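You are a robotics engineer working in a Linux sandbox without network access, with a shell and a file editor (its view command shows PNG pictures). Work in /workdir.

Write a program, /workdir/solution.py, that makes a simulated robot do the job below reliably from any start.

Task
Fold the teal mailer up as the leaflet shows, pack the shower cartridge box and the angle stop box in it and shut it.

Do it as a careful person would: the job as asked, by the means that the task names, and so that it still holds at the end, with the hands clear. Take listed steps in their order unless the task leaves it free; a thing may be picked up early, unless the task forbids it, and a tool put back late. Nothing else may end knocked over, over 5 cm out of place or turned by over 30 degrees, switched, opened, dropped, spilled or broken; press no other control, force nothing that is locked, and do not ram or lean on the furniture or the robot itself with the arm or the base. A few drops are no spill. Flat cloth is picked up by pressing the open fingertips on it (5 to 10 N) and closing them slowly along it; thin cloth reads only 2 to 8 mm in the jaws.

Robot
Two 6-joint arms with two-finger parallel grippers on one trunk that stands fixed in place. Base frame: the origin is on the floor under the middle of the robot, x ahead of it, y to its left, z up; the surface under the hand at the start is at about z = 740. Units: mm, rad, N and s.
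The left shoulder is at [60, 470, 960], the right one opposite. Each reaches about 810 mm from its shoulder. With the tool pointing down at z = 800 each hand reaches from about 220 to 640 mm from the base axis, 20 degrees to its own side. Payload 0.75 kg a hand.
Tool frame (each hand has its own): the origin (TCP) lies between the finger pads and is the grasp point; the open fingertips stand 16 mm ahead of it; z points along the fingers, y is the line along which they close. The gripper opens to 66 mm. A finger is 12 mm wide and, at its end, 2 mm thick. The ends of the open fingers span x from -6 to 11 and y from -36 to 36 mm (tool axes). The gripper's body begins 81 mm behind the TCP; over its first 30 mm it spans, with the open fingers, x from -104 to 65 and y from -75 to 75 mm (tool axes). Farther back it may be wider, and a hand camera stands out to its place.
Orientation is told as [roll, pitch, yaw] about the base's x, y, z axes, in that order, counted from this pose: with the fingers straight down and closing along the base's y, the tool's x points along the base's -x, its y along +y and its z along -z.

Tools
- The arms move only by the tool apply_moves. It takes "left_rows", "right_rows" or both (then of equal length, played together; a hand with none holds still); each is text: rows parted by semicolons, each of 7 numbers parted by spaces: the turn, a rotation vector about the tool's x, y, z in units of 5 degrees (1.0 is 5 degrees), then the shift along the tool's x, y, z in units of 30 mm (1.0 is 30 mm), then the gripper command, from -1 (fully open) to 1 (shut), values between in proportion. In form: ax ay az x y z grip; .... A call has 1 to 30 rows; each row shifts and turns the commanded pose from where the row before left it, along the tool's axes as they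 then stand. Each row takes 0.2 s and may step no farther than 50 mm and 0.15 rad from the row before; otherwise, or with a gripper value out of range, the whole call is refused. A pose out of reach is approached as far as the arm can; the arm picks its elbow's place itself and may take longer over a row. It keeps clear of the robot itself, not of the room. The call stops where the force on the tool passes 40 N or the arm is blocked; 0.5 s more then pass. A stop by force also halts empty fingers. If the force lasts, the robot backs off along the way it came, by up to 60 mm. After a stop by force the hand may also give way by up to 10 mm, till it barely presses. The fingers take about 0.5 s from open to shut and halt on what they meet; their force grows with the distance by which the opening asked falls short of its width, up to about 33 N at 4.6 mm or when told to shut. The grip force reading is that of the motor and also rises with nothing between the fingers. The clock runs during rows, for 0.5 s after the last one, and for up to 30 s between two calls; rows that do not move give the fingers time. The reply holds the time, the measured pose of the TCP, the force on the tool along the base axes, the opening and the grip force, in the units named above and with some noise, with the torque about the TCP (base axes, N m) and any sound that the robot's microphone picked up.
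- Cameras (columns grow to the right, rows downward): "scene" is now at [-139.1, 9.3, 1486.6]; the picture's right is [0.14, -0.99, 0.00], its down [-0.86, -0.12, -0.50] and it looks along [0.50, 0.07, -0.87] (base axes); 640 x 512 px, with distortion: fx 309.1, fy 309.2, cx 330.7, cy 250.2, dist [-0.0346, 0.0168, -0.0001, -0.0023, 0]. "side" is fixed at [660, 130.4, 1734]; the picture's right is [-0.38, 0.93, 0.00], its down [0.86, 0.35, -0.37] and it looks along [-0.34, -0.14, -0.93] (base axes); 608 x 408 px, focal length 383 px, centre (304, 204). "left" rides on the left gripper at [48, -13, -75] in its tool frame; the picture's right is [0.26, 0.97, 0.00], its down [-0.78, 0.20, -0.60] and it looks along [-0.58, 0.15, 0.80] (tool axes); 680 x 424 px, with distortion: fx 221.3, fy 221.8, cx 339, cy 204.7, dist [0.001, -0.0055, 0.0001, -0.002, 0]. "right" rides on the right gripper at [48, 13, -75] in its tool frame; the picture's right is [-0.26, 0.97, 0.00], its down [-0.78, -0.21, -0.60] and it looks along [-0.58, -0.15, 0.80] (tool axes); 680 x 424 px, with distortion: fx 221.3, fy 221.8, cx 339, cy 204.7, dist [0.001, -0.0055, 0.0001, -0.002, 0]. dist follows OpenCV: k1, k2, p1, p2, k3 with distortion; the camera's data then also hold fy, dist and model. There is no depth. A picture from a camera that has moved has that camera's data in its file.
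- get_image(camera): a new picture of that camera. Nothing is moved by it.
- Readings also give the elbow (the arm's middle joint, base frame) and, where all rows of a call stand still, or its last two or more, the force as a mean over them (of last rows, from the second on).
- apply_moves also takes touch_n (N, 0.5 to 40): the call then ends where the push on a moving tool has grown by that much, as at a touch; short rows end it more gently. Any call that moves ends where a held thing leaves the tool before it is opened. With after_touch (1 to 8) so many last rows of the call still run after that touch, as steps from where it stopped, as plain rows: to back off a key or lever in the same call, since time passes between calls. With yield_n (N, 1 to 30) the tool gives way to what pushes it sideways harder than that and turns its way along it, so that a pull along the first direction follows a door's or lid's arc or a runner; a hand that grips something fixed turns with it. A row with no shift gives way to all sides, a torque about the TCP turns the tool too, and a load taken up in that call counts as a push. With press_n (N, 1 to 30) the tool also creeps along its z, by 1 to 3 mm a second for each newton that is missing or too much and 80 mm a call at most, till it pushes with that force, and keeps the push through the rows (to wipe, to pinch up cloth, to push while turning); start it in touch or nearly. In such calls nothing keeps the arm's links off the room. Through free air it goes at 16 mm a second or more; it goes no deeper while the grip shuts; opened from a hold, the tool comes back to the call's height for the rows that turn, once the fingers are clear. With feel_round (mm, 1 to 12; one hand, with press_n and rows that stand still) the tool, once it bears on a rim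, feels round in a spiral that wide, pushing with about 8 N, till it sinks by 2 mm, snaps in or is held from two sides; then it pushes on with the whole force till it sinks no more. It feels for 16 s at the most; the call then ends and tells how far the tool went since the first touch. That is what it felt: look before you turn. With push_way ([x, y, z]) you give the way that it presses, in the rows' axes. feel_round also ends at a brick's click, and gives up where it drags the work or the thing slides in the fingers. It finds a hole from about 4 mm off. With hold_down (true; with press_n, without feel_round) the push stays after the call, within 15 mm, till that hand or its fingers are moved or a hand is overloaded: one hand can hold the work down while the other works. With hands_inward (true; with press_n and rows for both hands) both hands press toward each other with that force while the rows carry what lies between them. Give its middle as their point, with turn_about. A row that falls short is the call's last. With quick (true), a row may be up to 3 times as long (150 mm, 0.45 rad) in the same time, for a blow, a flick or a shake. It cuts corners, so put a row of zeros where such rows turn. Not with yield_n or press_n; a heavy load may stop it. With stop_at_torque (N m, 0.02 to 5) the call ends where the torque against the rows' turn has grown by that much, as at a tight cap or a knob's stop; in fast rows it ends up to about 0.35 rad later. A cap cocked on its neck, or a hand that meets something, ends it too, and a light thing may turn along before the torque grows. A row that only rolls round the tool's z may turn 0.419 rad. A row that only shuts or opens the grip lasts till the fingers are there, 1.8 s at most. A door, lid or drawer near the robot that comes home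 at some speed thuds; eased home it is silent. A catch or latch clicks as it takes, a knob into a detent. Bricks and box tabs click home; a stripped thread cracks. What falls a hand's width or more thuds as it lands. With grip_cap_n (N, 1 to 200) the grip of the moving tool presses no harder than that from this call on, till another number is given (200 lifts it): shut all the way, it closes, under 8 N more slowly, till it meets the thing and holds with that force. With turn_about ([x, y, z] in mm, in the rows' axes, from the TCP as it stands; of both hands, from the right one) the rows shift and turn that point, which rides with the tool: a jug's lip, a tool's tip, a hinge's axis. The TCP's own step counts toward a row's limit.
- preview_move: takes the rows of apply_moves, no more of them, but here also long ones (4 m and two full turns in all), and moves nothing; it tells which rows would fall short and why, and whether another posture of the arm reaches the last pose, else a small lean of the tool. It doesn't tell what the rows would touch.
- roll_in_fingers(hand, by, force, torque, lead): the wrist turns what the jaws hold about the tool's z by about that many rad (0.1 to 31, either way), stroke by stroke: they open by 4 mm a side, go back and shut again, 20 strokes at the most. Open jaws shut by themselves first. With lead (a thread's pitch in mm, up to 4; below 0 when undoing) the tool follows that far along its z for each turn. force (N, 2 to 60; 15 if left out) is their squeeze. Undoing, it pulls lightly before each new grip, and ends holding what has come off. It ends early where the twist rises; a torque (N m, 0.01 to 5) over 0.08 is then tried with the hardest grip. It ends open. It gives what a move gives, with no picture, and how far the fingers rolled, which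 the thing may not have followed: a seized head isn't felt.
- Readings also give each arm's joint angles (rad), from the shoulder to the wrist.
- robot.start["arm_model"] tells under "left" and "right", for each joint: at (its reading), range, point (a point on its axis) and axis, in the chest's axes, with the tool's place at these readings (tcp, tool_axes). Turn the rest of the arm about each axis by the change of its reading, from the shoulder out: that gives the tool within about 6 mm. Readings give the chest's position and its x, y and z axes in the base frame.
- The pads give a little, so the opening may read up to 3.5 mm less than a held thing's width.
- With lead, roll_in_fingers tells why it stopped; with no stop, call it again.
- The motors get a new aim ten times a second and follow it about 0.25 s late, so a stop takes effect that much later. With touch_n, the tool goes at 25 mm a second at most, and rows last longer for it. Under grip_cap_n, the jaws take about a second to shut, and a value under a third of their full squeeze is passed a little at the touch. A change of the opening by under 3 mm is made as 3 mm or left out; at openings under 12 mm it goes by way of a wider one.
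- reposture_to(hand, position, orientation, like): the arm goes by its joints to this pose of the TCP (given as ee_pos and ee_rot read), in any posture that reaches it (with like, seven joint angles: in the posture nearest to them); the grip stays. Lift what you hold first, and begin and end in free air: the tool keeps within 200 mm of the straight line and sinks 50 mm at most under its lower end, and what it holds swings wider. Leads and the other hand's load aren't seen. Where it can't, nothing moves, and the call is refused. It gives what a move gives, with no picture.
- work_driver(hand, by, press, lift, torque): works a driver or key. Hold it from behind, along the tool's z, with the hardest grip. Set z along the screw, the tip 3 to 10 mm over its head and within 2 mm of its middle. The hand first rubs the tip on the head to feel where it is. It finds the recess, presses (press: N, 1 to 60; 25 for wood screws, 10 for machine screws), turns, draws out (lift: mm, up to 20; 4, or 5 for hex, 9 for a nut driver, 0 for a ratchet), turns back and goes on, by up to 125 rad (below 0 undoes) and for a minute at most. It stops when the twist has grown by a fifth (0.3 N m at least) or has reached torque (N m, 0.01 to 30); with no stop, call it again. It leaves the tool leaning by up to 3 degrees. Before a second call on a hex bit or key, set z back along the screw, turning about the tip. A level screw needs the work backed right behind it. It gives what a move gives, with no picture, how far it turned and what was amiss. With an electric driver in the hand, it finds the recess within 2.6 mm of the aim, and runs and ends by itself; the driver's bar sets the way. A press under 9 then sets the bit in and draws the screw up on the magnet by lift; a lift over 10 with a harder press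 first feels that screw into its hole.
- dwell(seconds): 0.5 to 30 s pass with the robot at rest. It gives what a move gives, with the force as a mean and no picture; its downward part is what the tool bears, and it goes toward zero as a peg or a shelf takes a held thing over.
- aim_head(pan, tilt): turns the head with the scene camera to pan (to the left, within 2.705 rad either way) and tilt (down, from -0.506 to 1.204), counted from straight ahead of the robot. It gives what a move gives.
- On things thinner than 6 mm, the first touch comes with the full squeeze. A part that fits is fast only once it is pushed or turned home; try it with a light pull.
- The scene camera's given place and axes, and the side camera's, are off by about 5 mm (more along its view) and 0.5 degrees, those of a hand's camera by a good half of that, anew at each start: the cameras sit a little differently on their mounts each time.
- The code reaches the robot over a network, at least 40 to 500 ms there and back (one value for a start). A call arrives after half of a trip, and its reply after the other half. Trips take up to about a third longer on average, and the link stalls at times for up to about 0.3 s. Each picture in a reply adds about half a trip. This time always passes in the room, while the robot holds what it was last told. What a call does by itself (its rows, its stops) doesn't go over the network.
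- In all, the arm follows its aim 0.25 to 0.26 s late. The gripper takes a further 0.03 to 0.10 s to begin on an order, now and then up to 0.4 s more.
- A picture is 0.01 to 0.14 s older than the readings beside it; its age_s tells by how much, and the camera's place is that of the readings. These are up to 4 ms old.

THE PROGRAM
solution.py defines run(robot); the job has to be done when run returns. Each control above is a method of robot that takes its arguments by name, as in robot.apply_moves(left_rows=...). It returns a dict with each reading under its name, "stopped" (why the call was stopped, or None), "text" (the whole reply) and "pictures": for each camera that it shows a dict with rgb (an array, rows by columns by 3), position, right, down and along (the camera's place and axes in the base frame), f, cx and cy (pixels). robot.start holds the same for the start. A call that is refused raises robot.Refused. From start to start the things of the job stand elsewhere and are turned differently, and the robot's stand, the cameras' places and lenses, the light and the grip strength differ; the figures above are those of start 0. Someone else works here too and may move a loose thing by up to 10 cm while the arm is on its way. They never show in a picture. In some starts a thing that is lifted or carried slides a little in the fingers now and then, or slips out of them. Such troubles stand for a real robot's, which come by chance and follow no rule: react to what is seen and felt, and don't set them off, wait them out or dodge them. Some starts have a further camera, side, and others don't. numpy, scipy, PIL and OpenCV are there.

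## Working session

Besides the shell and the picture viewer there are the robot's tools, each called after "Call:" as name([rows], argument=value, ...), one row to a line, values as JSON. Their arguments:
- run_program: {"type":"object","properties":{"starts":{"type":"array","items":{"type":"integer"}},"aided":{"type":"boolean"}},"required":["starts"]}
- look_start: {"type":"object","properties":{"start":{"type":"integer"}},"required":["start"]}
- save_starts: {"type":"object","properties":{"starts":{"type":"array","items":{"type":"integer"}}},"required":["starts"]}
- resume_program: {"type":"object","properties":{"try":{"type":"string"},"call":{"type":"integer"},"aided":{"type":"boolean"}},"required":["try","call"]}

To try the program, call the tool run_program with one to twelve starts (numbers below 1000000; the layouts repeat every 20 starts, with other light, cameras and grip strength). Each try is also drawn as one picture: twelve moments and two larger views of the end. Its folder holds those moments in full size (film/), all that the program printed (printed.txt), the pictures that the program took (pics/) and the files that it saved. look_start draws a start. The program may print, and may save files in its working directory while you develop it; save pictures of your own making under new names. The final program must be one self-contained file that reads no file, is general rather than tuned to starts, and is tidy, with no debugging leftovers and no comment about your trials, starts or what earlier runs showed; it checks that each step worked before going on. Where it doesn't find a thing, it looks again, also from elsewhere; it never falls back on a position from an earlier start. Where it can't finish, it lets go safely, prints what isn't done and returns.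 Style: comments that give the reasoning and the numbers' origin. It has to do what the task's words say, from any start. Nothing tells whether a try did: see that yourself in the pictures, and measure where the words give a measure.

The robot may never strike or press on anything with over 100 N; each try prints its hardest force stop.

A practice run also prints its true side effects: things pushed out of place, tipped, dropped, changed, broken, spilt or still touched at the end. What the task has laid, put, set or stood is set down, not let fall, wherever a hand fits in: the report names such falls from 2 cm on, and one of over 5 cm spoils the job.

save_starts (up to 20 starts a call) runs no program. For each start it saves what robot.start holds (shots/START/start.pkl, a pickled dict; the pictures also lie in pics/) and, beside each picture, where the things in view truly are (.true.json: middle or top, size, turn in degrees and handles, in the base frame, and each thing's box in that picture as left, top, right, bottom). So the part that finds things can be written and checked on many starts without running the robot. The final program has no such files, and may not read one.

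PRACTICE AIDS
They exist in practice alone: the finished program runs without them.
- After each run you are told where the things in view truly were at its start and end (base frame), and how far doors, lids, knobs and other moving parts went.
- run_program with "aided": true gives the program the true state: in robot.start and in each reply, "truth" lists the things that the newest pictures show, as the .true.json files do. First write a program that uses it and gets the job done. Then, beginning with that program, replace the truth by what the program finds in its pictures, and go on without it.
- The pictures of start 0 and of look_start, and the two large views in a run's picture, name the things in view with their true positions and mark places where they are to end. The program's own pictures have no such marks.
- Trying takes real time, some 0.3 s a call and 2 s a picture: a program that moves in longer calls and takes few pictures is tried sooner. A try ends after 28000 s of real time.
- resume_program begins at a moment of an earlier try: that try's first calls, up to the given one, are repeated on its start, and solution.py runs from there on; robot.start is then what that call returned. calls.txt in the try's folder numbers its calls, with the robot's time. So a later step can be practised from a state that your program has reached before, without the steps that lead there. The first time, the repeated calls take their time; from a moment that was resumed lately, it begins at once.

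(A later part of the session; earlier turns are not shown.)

```bash
cd /workdir && cat dev/a_math.py dev/b_model.py dev/c_arm.py
```

```text
import re

import cv2
import numpy as np
from scipy.spatial.transform import Rotation

EX, EY, EZ = np.eye(3)
TABLE = 740.0


class Trouble(Exception):
    """A step did not work out."""


class OutOfReach(Trouble):
    """The arm cannot take a pose, or not smoothly."""


def vec(*a):
    return np.array(a, float)


def unit(v):
    return np.asarray(v, float) / np.linalg.norm(v)


def sind(a):
    return np.sin(np.radians(a))


def cosd(a):
    return np.cos(np.radians(a))


def wrap(a, period=360):
    return (a + period / 2) % period - period / 2


def expm(v):
    return cv2.Rodrigues(np.array(v, float))[0]


def logm(R):
    return Rotation.from_matrix(R).as_rotvec()


def rot(axis, degrees):
    return expm(unit(axis) * np.radians(degrees))


def heading(degrees):
    return vec(cosd(degrees), sind(degrees), 0)


def frame(z, y):
    """Tool axes with the fingers along z, closing as nearly along y as can be."""
    z = unit(z)
    y = unit(y - z * (y @ z))
    return np.c_[np.cross(y, z), y, z]


def slant(way, dip, up):
    """Fingers along the level direction `way`, dipped by `dip` degrees, one above the other.

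    up = 1 puts the tool's +y on top, -1 its -y.
    """
    return frame(way * cosd(dip) - EZ * sind(dip), up * (way * sind(dip) + EZ * cosd(dip)))


# ------------------------------------------------------------------ the mailer's shape
# Its own axes: x along the long side, y from the front wall toward the lid, z up, the
# origin under the middle of the floor. The outline is that of the flat blank, in mm.
CARD = 3.0


def both_halves(half):
    return half + [(-x, y) for x, y in half[::-1]]


def strip(x0, x1, y):
    return [(x0, -y), (x1, -y), (x1, y), (x0, y)]


EAR = [(90, 53.2), (132, 54), (136.2, 58.5), (136.2, 84.5), (113, 98.5), (90, 100.5)]
WING = [(82, 105.5), (97, 112), (109.5, 124.7), (122.8, 148), (122.8, 181.2), (82, 195.8)]
# name: the panel it hangs on, a point of its crease, the way out from there, its outline
PANELS = {
    'floor': (None, (0, 0), (1, 0), strip(-93.3, 93.3, 51.5)),
    'front': ('floor', (0, -51.5), (0, -1), both_halves([(11, -102), (90, -102), (90, -51.5)])),
    'back': ('floor', (0, 51.5), (0, 1), both_halves([(90, 51.5), (90, 102.6)])),
    'lid': ('back', (0, 102.6), (0, 1), both_halves([(82, 102.6), (82, 202.1)])),
    'tuck': ('lid', (0, 202.1), (0, 1),
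             both_halves([(76.5, 202.1), (76.5, 224), (74.7, 234), (67, 244), (55, 247)])),
}
END = {1: ' right', -1: ' left'}
for _side, _end in END.items():
    for _name, _parent, _x, _outline in (
            ('front ear', 'front', 90, [(x, -y) for x, y in EAR]),
            ('back ear', 'back', 90, EAR),
            ('wing', 'lid', 82, WING),
            ('outer', 'floor', 93.3, strip(93.3, 144.3, 52.7)),
            ('rim', 'outer' + _end, 144.3, strip(144.3, 151.1, 48.5)),
            ('inner', 'rim' + _end, 151.1, [(151.1, -48.5), (199.8, -45.8), (199.8, 45.8), (151.1, 48.5)])):
        PANELS[_name + _end] = (_parent, (_side * _x, 0), (_side, 0), [(_side * x, y) for x, y in _outline])
INDEX = {name: i for i, name in enumerate(PANELS)}
CORNERS = [np.array([(x, y, z) for x, y in panel[3] for z in (0, CARD)]) for panel in PANELS.values()]
# CARRIED[i, j]: panel i moves when crease j turns
CARRIED = np.eye(len(PANELS), dtype=bool)
for _name, _panel in PANELS.items():
    if _panel[0]:
        CARRIED[INDEX[_name]] |= CARRIED[INDEX[_panel[0]]]


def outline_samples(spacing=4.0):
    """Panel, place and direction of points along both faces' outlines."""
    found = []
    for i, (_, _, _, outline) in enumerate(PANELS.values()):
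        outline = np.array(outline, float)
        for a, b in zip(outline, np.roll(outline, -1, 0)):
            n = max(1, int(np.linalg.norm(b - a) / spacing))
            found += [(i, *(a + (b - a) * (k + 0.5) / n), z, *unit(b - a), 0) for k in range(n) for z in (0, CARD)]
    found = np.array(found)
    # The thumb notch takes 22 mm out of the front wall's edge.
    found = found[(np.abs(found[:, 1]) > 12) | (found[:, 2] > -100)]
    return found[:, 0].astype(int), found[:, 1:4], found[:, 4:]


SAMPLES = outline_samples()


def place_panels(x, y, angles):
    """Rotation, shift, crease axis and crease point of each panel; angles[0] is the yaw."""
    R, t, axes = [rot(EZ, angles[0])], [vec(x, y, TABLE)], [EZ]
    points = [t[0]]
    for (parent, crease, out, _), angle in zip(list(PANELS.values())[1:], angles[1:]):
        j, crease, axis = INDEX[parent], vec(*crease, CARD / 2), vec(out[1], -out[0], 0)
        turn = rot(axis, angle)
        axes.append(R[j] @ axis)
        points.append(t[j] + R[j] @ crease)
        t.append(t[j] + R[j] @ (crease - turn @ crease))
        R.append(R[j] @ turn)
    return np.array(R), np.array(t), np.array(axes), np.array(points)


# ------------------------------------------------------------------ the arms
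JOINTS = [0, 1, 3, 4, 5, 6]  # the third of the seven readings belongs to no joint
# Measured on the arms: how stiff each joint's motor is (N mm/rad), and by how much (rad)
# friction keeps it short of its aim.
STIFFNESS = vec(80, 230, 220, 50, 90, 15) * 1000
STICKING = vec(0.004, 0.0115, 0.0085, 0.004, 0.0035, 0.006)
OPEN = 66.0
TIP = vec(3, 0, 16)  # middle of the shut fingertips, in tool axes
# The finger on the +y side with the jaws shut: a pyramid from the tip to the knuckle, then a post.
FINGER = np.array([(-3, 0, 16), (9, 0, 16), (-3, 2.5, 16), (9, 2.5, 16), (-21, 7, -58), (29, 6, -52),
                   (29, 20, -52), (24, 27, -60), (-21, 26, -60), (-21, 8, -81), (19, 8, -81),
                   (19, 30, -81), (-21, 30, -81)], float)


def block(xs, ys, zs):
    return np.array([(x, y, z) for x in xs for y in ys for z in zs], float)


# The gripper's body is a cross of the fingers' rail and the camera bracket, then comes the wrist.
BODY = [block((-22, 22), (-75, 75), (-120, -81)), block((-104, 65), (-25, 25), (-140, -65)),
        block((-35, 35), (-35, 35), (-230, -110))]


class Kinematics:
    def __init__(self, start, hand):
        model, chest = start['arm_model'][hand], np.array(start['chest position'], float)
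        self.at = np.array(model['at'])[JOINTS]
        self.low, self.high = np.array(model['range'])[JOINTS].T
        self.points = np.array(model['point'], float)[JOINTS] + chest
        self.axes = np.array([unit(model['axis'][j]) for j in JOINTS])
        self.tcp = np.array(model['tcp']) + chest
        self.tool = Rotation.from_matrix(np.array(model['tool_axes']).T).as_matrix()

    def forward(self, q):
        """The TCP, the tool's axes, and each joint's axis and a point on it."""
        R, t, axes, points = np.eye(3), np.zeros(3), [], []
        for axis, point, turn in zip(self.axes, self.points, q - self.at):
            axes.append(R @ axis)
            points.append(R @ point + t)
            Q = expm(axis * turn)
            t, R = t + R @ (point - Q @ point), R @ Q
        return R @ self.tcp + t, R @ self.tool, np.array(axes), np.array(points)

    def inverse(self, p, R, q):
        """Joint angles near q for a pose, and what is left (mm; turns count at the hand's length)."""
        q = np.array(q, float)
        for _ in range(60):
            now, Q, axes, points = self.forward(q)
            error = np.r_[p - now, logm(R @ Q.T) * 200]
            if np.abs(error).max() < 0.01:
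                break
            J = np.r_[np.cross(axes, now - points).T, axes.T * 200]
            step = np.linalg.solve(J.T @ J + np.eye(6) * min(100, error @ error * 0.01 + 1e-3), J.T @ error)
            q += step * min(1, 0.3 / np.abs(step).max())
        return q, np.abs(error).max()

    def posture(self, p, R):
        """The one posture used for a pose: elbow up, wrist bent downward."""
        q = self.inverse(p, R, self.at)[0]
        if q[4] < 0:
            q[3:] = q[3] + np.pi, -q[4], q[5] + np.pi
        return wrap(q, 2 * np.pi)

    def allows(self, q):
        return bool(((q > self.low + 0.06) & (q < self.high - 0.06)).all())


class Arm:
    """One arm, steered by the true pose (p, R) of a working point `tip` on the tool.

    The motors get that pose's joint angles, less the encoders' offsets that the cameras
    have shown, plus what friction will swallow, plus what it takes to press with `force`.
    """

    def __init__(self, bot, hand):
        self.bot, self.hand = bot, hand
        self.side = -1 if hand == 'left' else 1  # the arm reaches in along side * y
        self.kin = Kinematics(bot.reading, hand)
        self.offsets = np.zeros(6)
        self.tip, self.opening = TIP, OPEN
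        # Per joint: a steady lag and the friction's band, learnt from moves through the air.
        self.lag = np.c_[np.zeros(6), STICKING]
        self.lag_cov = np.tile(np.diag([0.003 ** 2, 0.002 ** 2]), (6, 1, 1))
        self.restart()

    def read_pose(self):
        r = self.bot.reading
        turn = Rotation.from_euler('xyz', r[self.hand + '_ee_rot']).as_matrix()
        return np.array(r[self.hand + '_ee_pos'], float), turn @ np.diag([-1.0, 1, -1])

    def read_joints(self, pose=None):
        near = np.array(self.bot.reading[self.hand + '_joint angles'])[JOINTS]
        return self.kin.inverse(*(pose or self.read_pose()), near)[0]

    def true_pose(self):
        return self.kin.forward(self.read_joints() + self.offsets)[:2]

    def where(self):
        p, R = self.true_pose()
        return p + R @ self.tip

    def gap(self):
        return self.bot.reading[self.hand + '_opening']

    def felt(self):
        return np.array(self.bot.reading[self.hand + '_ft_force'], float)

    def from_here(self):
        """Plan on from where the hand has got to, not from where it was sent."""
        self.q, self.p, self.R = self.read_joints(), self.where(), self.true_pose()[1]

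    def restart(self):
        """After a stop the robot takes the measured pose as its command."""
        self.from_here()
        self.sent, self.aim = self.read_pose(), self.q.copy()
        self.force, self.lean, self.give = np.zeros(3), np.zeros(6), np.zeros(6)

    def work_with(self, tip):
        self.p, self.tip = self.p + self.R @ (tip - self.tip), tip

    def row(self, p, R, opening):
        """The row that takes the command toward this pose, as far as a row may."""
        p0, R0 = self.sent
        turn = logm(R0.T @ R)
        part = 1 / max(1, np.linalg.norm(p - p0) / 49, np.linalg.norm(turn) / 0.147)
        self.sent = p0 + (p - p0) * part, R0 @ expm(turn * part)
        values = np.r_[np.degrees(turn) / 5 * part, (p - p0) @ R0 / 30 * part, np.clip(1 - 2 * opening / OPEN, -1, 1)]
        return ' '.join('%.5f' % v for v in values)

    def solve(self, p, R, near):
        q, left = self.kin.inverse(p - R @ self.tip, R, near + self.offsets)
        if left > 0.5 or not self.kin.allows(q - self.offsets):
            raise OutOfReach(f'the {self.hand} hand cannot reach {np.round(p)}')
        return q - self.offsets

    def plan(self, way):
        """Commands, one a row, through the waypoints: dicts of p, R, opening, force, step (mm a row), n (rows)."""
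        before, commands = dict(self.__dict__), []
        try:
            for point in way:
                p0, R0, f0 = self.p, self.R, self.force
                p1, R1, f1 = point.get('p', p0), point.get('R', R0), point.get('force', f0)
                self.opening = point.get('opening', self.opening)
                turn = logm(R0.T @ R1)
                # A row may carry the TCP 50 mm and 0.15 rad; the rest is room for the corrections.
                n = int(np.ceil(max(point.get('n', 1), np.linalg.norm(p1 - p0) / point.get('step', 25),
                                    np.linalg.norm(p1 - p0 - (R1 - R0) @ self.tip) / 34,
                                    np.linalg.norm(turn) / 0.1) - 1e-6))
                for t in np.arange(1, n + 1) / n:
                    commands += self.step_to(p0 + (p1 - p0) * t, R0 @ expm(turn * t), f0 + (f1 - f0) * t)
                self.p, self.R, self.force = p1, R1, f1
        except OutOfReach:
            self.__dict__.update(before)
            raise
        return commands

    def step_to(self, p, R, force):
        q = self.solve(p, R, self.q)
        if np.abs(q - self.q).max() > 0.35:
            raise OutOfReach(f'the {self.hand} wrist would whip round at {np.round(p)}')
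        _, _, axes, points = self.kin.forward(q + self.offsets)
        give = np.cross(axes, p - points) @ force / STIFFNESS
        # Friction acts against the way a joint last went; it flips within a milliradian.
        self.lean = np.clip(self.lean + (q - self.q + 0.3 * (give - self.give)) / 0.001, -1, 1)
        self.lag_cov = self.lag_cov + np.diag([np.abs(q - self.q).max() * 0.006 ** 2, 0])
        self.q, self.give = q, give
        before, self.aim = self.aim, q + self.lag[:, 0] + self.lean * self.lag[:, 1] + give
        (p0, R0), (p1, R1) = self.kin.forward(before)[:2], self.kin.forward(self.aim)[:2]
        n = int(max(np.linalg.norm(p1 - p0) / 48, np.linalg.norm(logm(R0.T @ R1)) / 0.145)) + 1
        return [self.command(before + (self.aim - before) * (i + 1) / n) for i in range(n)]

    def command(self, aim):
        return *self.kin.forward(aim)[:2], self.opening

    def learn(self, q_before):
        """Kalman step for each joint that has just slid to rest in free air."""
        q = self.read_joints()
        for j in range(6):
            if abs(q[j] - q_before[j]) > 0.003 and abs(self.lean[j]) == 1:
                h, P = vec(1, self.lean[j]), self.lag_cov[j]
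                gain = P @ h / (h @ P @ h + 0.002 ** 2)
                self.lag[j] += gain * (self.aim[j] - q[j] - h @ self.lag[j])
                P -= np.outer(gain, h @ P)

    def follow(self, way, **options):
        return self.bot.play({self: way}, **options)

    def go(self, **point):
        return self.follow([point])

    def fly(self, way, within=None):
        """Follow the way through free air; with `within`, nudge until that near its end."""
        self.bot.fly({self: way}, within)

    def swing_way(self, p, R, **point):
        """Waypoints that turn all joints evenly, which no wrist singularity can upset."""
        q0, q1 = self.q, self.solve(p, R, self.kin.posture(p - R @ self.tip, R) - self.offsets)
        n = int(np.abs(q1 - q0).max() / 0.055) + 1
        poses = [self.kin.forward(q0 + (q1 - q0) * i / n + self.offsets)[:2] for i in range(1, n + 1)]
        return [dict(point, p=tcp + Q @ self.tip, R=Q, step=40) for tcp, Q in poses]

    def fingers(self):
        """Corner points of both fingers in the base frame."""
        p, R = self.true_pose()
        return [p + ((FINGER + EY * self.gap() / 2) * vec(1, s, 1)) @ R.T for s in (1, -1)]

    def links(self):
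        """Rough convex bodies of the gripper's body, the forearm and the upper arm."""
        p, R, _, points = self.kin.forward(self.read_joints() + self.offsets)
        cube = block(*[(-32, 32)] * 3)
        return [p + part @ R.T for part in BODY] + [np.r_[points[i] + cube, points[j] + cube] for i, j in ((1, 2), (2, 4))]
```

```bash
cd /workdir && cat dev/d_sight.py dev/e_bot.py
```

```text
# ------------------------------------------------------------------ seeing
def look_up(image, uv):
    return cv2.remap(image, uv[..., 0].astype(np.float32), uv[..., 1].astype(np.float32), cv2.INTER_LINEAR)


def camera_pose(picture):
    axes = np.array([picture['right'], picture['down'], picture['along']], float).T
    return np.array(picture['position'], float), Rotation.from_matrix(axes).as_matrix()


class View:
    """A picture freed of lens distortion, with its camera's pose."""

    def __init__(self, camera, picture):
        self.camera = camera
        self.given = self.p, self.R = camera_pose(picture)
        self.f, self.c = vec(picture['f'], picture.get('fy', picture['f'])), vec(picture['cx'], picture['cy'])
        K = np.array([[self.f[0], 0, self.c[0]], [0, self.f[1], self.c[1]], [0, 0, 1]])
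        dist = np.array(picture.get('dist', np.zeros(5)), float)
        self.rgb = cv2.undistort(np.ascontiguousarray(picture['rgb'], np.uint8), K, dist)
        self.shape = self.rgb.shape[:2]
        inside = cv2.undistort(np.full(self.shape, 255, np.uint8), K, dist)
        self.usable = (cv2.erode(inside, np.ones((3, 3), np.uint8), borderValue=0) > 250).astype(np.float32)
        self.soft = cv2.GaussianBlur(self.rgb.astype(np.float32), (0, 0), 0.7)
        red, green = self.soft[..., 0], self.soft[..., 1]
        # About +0.3 on the card, -0.2 on wood and 0 on the robot, in light and in shade.
        self.teal = (green - red) / (green + red + 12)

    def local(self, P):
        return (P - self.p) @ self.R

    def pixel(self, P):
        Q = self.local(P)
        return Q[..., :2] / np.maximum(Q[..., 2:], 5) * self.f + self.c

    def at_height(self, uv, z):
        rays = np.c_[(np.reshape(uv, (-1, 2)) - self.c) / self.f, np.ones(np.size(uv) // 2)] @ self.R.T
        return self.p + rays * (z - self.p[2]) / rays[:, 2:]

    def cover(self, bodies):
        """Mask of the pixels that these convex bodies cover."""
        mask, near = np.zeros(self.shape, np.uint8), 8
        for corners in bodies:
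            Q = self.local(corners)
            behind, ahead = Q[Q[:, 2] < near, None], Q[None, Q[:, 2] >= near]
            if ahead.size:
                cut = behind + (ahead - behind) * (near - behind[..., 2:]) / (ahead - behind)[..., 2:]
                Q = np.r_[ahead[0], cut.reshape(-1, 3)]
                outline = cv2.convexHull(((Q[:, :2] / Q[:, 2:] * self.f + self.c) * 16).astype(np.int32))
                cv2.fillConvexPoly(mask, outline, 1, cv2.LINE_8, 4)
        return mask

    def ignore(self, bodies, margin):
        self.usable[cv2.dilate(self.cover(bodies), np.ones((2 * margin + 1,) * 2, np.uint8)) > 0] = 0

    def silhouette(self, R, t):
        """Samples on the posed mailer's silhouette: panel, place, pixel and outward normal."""
        panel, P, along = SAMPLES
        P, along = np.einsum('nij,nj->ni', R[panel], P) + t[panel], np.einsum('nij,nj->ni', R[panel], along)
        uv = self.pixel(P)
        d = self.pixel(P + along * 0.1) - uv
        normal = np.c_[d[:, 1], -d[:, 0]] / (np.linalg.norm(d, axis=1, keepdims=True) + 1e-9)
        mask = self.cover([c @ Q.T + p for c, Q, p in zip(CORNERS, R, t)]).astype(np.float32)
        drop = look_up(mask, uv[:, None] + normal[:, None] * vec(-4, -2, 2, 4)[:, None]) @ vec(1, 1, -1, -1)
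        keep = (np.abs(drop) > 1.7) & (self.local(P)[:, 2] > 15) & (look_up(self.usable, uv[:, None])[:, 0] > 0.99)
        return panel[keep], P[keep], uv[keep], (normal * np.sign(drop)[:, None])[keep]

    def edge_offsets(self, uv, normal, reach):
        """How far along each normal the nearest end of the teal lies (nan if none within reach)."""
        if not len(uv):
            return np.zeros(0)
        steps = np.arange(-reach - 4, reach + 5.0)
        line = uv[:, None] + normal[:, None] * steps[:, None]
        teal, usable = look_up(self.teal, line), look_up(self.usable, line) > 0.99
        i = np.arange(4, len(steps) - 5)
        inner, outer = np.minimum(teal[:, i - 2], teal[:, i - 3]), np.maximum(teal[:, i + 3], teal[:, i + 4])
        half = (inner + outer) / 2
        edge = ((inner > 0.06) & (outer < 0) & (inner - outer > 0.14) & (teal[:, i] >= half)
                & (teal[:, i + 1] < half) & usable[:, i - 3] & usable[:, i + 4])
        offset = np.where(edge, steps[i] + (teal[:, i] - half) / np.maximum(teal[:, i] - teal[:, i + 1], 1e-3), 1e9)
        offset = offset[np.arange(len(uv)), np.abs(offset).argmin(1)]
        return np.where(offset < 1e8, offset, np.nan)


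class Sight:
    """A Kalman filter over all that the pictures tell.

    Its state (mm, degrees): per arm six encoder offsets and the hand camera's error on its
    mount; the head camera's error; the mailer's x, y, yaw and its sixteen crease angles.
    """
    FIRST = {'left': 0, 'right': 12, 'scene': 24}
    XY, ANGLES = 30, 32

    def __init__(self, bot):
        self.bot = bot
        # The maker's figures: tips 2 to 6 degrees off, mostly at the wrist; the head camera
        # 5 mm and 0.5 degrees off, a hand camera a good half of that.
        arm = [1, 0.6, 0.6, 3, 2, 2] + [3] * 3 + [0.3] * 3
        self.x = np.zeros(self.ANGLES + len(PANELS))
        self.P = np.diag(np.r_[arm, arm, [6] * 3, [0.5] * 3, [0.01] * (2 + len(PANELS))] ** 2)
        self.mounts = {}
        for arm in bot.arms:
            (p, R), (cp, cR) = arm.read_pose(), camera_pose(bot.reading['pictures'][arm.hand])
            self.mounts[arm.hand] = R.T @ (cp - p), R.T @ cR

    # --- the mailer as now believed
    def centre(self):
        return vec(*self.x[self.XY:self.ANGLES], TABLE)

    def yaw(self):
        return self.x[self.ANGLES]

    def axes(self):
        return rot(EZ, self.yaw()).T

    def point(self, x, y, z):
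        return self.centre() + vec(x, y, z) @ self.axes()

    def angle(self, panel):
        return self.x[self.ANGLES + INDEX[panel]]

    def panels(self, x=None):
        x = self.x if x is None else x
        return place_panels(x[self.XY], x[self.XY + 1], x[self.ANGLES:])

    def posed(self, panel, point, angles):
        """Where a point of the blank would be at these crease angles, and its panel's rotation."""
        x = self.x.copy()
        for name, angle in angles.items():
            x[self.ANGLES + INDEX[name]] = angle
        R, t = (part[INDEX[panel]] for part in self.panels(x)[:2])
        return R @ point + t, R

    def reset(self, i, value, spread):
        self.P[i, :] = self.P[:, i] = 0
        self.x[i], self.P[i, i] = value, spread ** 2

    def expect(self, panel, angle, spread):
        self.reset(self.ANGLES + INDEX[panel], angle, spread)

    def expect_place(self, p, yaw, mm, degrees):
        self.reset(self.XY, p[0], mm)
        self.reset(self.XY + 1, p[1], mm)
        self.expect('floor', yaw, degrees)

    def loosen(self, mm, degrees):
        i = np.arange(self.XY, self.ANGLES + 1)
        self.P[i, i] += vec(mm, mm, degrees) ** 2

    # --- pictures
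    def view(self, camera):
        view = View(camera, self.bot.picture(camera))
        if camera != 'scene':
            shift, turn = self.mounts[camera]
            tool = view.R @ turn.T
            view.joints = self.bot.arm(camera).read_joints((view.p - tool @ shift, tool))
        self.aim(view, self.x)
        for arm in self.bot.arms:
            view.ignore(*((arm.fingers(), 8) if arm.hand == camera else (arm.fingers() + arm.links(), 3)))
        return view

    def aim(self, view, x):
        """Pose the view's camera for state x; returns how its shift and turn (rad) follow x."""
        i, B = self.FIRST[view.camera], np.zeros((6, len(x)))
        if view.camera == 'scene':
            tool, (p, R) = np.eye(3), view.given
        else:
            tcp, tool, axes, points = self.bot.arm(view.camera).kin.forward(view.joints + np.radians(x[i:i + 6]))
            shift, turn = self.mounts[view.camera]
            p, R = tcp + tool @ shift, tool @ turn
            B[:, i:i + 6] = np.radians(np.r_[np.cross(axes, p - points).T, axes.T])
            i += 6
        view.p, view.R = p + tool @ x[i:i + 3], expm(tool @ np.radians(x[i + 3:i + 6])) @ R
        B[:3, i:i + 3], B[3:, i + 3:i + 6] = tool, np.radians(tool)
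        return B

    def match(self, view, x, reach):
        """Offsets (px) from the model's silhouette to the teal's edge, and how they follow x."""
        B = self.aim(view, x)
        R, t, axes, points = self.panels(x)
        panel, P, uv, normal = view.silhouette(R, t)
        offset = view.edge_offsets(uv, normal, reach)
        C, n = view.local(P), normal * view.f
        pull = np.c_[n, -(n * C[:, :2]).sum(1) / C[:, 2]] / C[:, 2:] @ view.R.T
        J = -np.c_[pull, np.cross(P - view.p, pull)] @ B
        J[:, self.XY:self.ANGLES] = pull[:, :2]
        J[:, self.ANGLES:] = np.radians(np.einsum('nj,nkj->nk', pull, np.cross(axes, P[:, None] - points))) * CARRIED[panel]
        return offset, J, uv, panel

    def fit(self, views, x, reaches):
        """Robust Gauss-Newton from x, with a shrinking search; returns state, information, fitting share."""
        prior = information = np.linalg.inv(self.P)
        for reach in reaches:
            found = [self.match(view, x, reach) for view in views]
            offset, J = np.concatenate([f[0] for f in found]), np.concatenate([f[1] for f in found])
            offset, J = offset[np.isfinite(offset)], J[np.isfinite(offset)]
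            step, scale = np.zeros(len(x)), max(reach / 4, 1)
            for _ in range(4):
                # Neighbouring samples err alike, so four of them count as one.
                weight = 1 / (1 + ((offset - J @ step) / scale) ** 2) ** 2 / scale ** 2 / 4
                information = J.T @ (J * weight[:, None]) + prior
                step = np.linalg.solve(information, J.T @ (weight * offset) + prior @ (self.x - x))
            x = x + step
        offset = np.concatenate([self.match(view, x, 3)[0] for view in views])
        hits = int((np.abs(offset) < 1.5).sum())
        return x, information, hits, hits / max(len(offset), 1)

    def update(self, views, tries=1, share=0.5):
        """Take the views in, if the model comes to fit that share of their silhouettes."""
        spread = np.linalg.cholesky(self.P)
        best, random = None, np.random.default_rng(0)
        for i in range(tries):
            start = self.x + (spread @ random.normal(size=len(self.x)) if i else 0)
            x, information, hits, fitting = self.fit(views, start, (30, 20, 12, 8, 5, 4, 3, 3))
            score = hits * fitting - (x - self.x) @ np.linalg.solve(self.P, x - self.x)
            if best is None or score > best[0]:
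                best = score, x, information, hits, fitting
            if fitting > 0.85:
                break
        _, x, information, hits, fitting = best
        self.bot.debug_fit(views, x, hits, fitting)
        good = fitting >= share and hits >= 40
        if good:
            self.x, self.P = x, np.linalg.inv(information)
            self.P = (self.P + self.P.T) / 2
            for arm in self.bot.arms:
                i = self.FIRST[arm.hand]
                arm.offsets = np.radians(x[i:i + 6])
        for view in views:
            self.aim(view, self.x)
        return good

    def look(self, *cameras, **options):
        return self.update([self.view(camera) for camera in cameras], **options)

    def find_blank(self):
        """Search the head camera's picture, seen from above, for the flat blank at any yaw."""
        view, cell = self.view('scene'), 4.0
        xs, ys = np.arange(-40, 900, cell), np.arange(-600, 600, cell)
        grid = np.stack(np.broadcast_arrays(xs[:, None], ys[None], TABLE + CARD), -1)
        teal = np.clip(look_up(view.teal, view.pixel(grid)), -0.15, 0.15)
        best, half = (-np.inf,), 66  # the blank reaches 257 mm from its origin
        for yaw in range(0, 360, 4):
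            shape = np.zeros((2 * half + 1,) * 2, np.uint8)
            for corners in CORNERS:
                cells = (corners @ rot(EZ, yaw).T)[:, 1::-1] / cell + half
                cv2.fillConvexPoly(shape, cv2.convexHull((cells * 16).astype(np.int32)), 1, cv2.LINE_8, 4)
            # Teal inside counts for it, teal in a band around it against it.
            template = 2.0 * shape - cv2.dilate(shape, np.ones((9, 9), np.uint8))
            _, score, _, (j, i) = cv2.minMaxLoc(cv2.matchTemplate(teal, template.astype(np.float32), cv2.TM_CCORR))
            best = max(best, (score, xs[i + half], ys[j + half], yaw))
        self.expect_place(best[1:3], best[3], 15, 4)
        return self.update([view], share=0.4)


# ------------------------------------------------------------------ the robot as a whole
class Bot:
    def __init__(self, robot):
        self.robot, self.reading = robot, robot.start
        self.arms = self.left, self.right = Arm(self, 'left'), Arm(self, 'right')
        self.sight = Sight(self)

    def arm(self, hand):
        return self.left if hand == 'left' else self.right

    def call(self, control, **arguments):
        reply = getattr(self.robot, control)(**arguments)
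        if 'left_ee_pos' in reply:
            self.reading = reply
        return reply

    def picture(self, camera):
        return self.call('get_image', camera=camera)['pictures'][camera]

    def play(self, ways, **options):
        """Take each arm along its way, together. False if the robot stopped short."""
        before = {arm: dict(arm.__dict__) for arm in ways}
        try:
            plans = {arm: arm.plan(way) for arm, way in ways.items()}
        except OutOfReach:
            for arm in ways:
                arm.__dict__.update(before[arm])
            raise
        count, done = max(map(len, plans.values())), 0
        for _ in range(count + 3):
            rows = {arm.hand + '_rows': ';'.join(arm.row(*plan[min(i, len(plan) - 1)]) for i in range(done, min(done + 30, count)))
                    for arm, plan in plans.items()}
            reply, options = self.call('apply_moves', **rows, **options), {}
            if 'left the tool' in (reply['stopped'] or ''):
                # Card sliding past a finger counts as a loss. Any stop slackens both arms, so both go on.
                for arm in self.arms:
                    arm.sent = arm.read_pose()
                    plans.setdefault(arm, [arm.command(arm.aim)])
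                done += max(int(re.search(r'row (\d+)', reply['text']).group(1)), 1)
                count = max(count, done + 2)
            elif reply['stopped'] or 'short' in reply['text']:
                for arm in self.arms:
                    arm.restart()
                return False
            else:
                done += 30
            if done >= count:
                break
        return True

    def fly(self, ways, within=None):
        for _ in range(4):
            before = {arm: arm.read_joints() for arm in ways}
            if not self.play({arm: [dict(way[0], force=np.zeros(3))] + way[1:] for arm, way in ways.items()}):
                raise Trouble('a hand met something on its way')
            for arm in ways:
                arm.learn(before[arm])
            ways = {arm: [{}] for arm in ways if within and np.linalg.norm(arm.where() - arm.p) > within}
            if not ways:
                break
            for arm in ways:
                arm.q = arm.read_joints()
```

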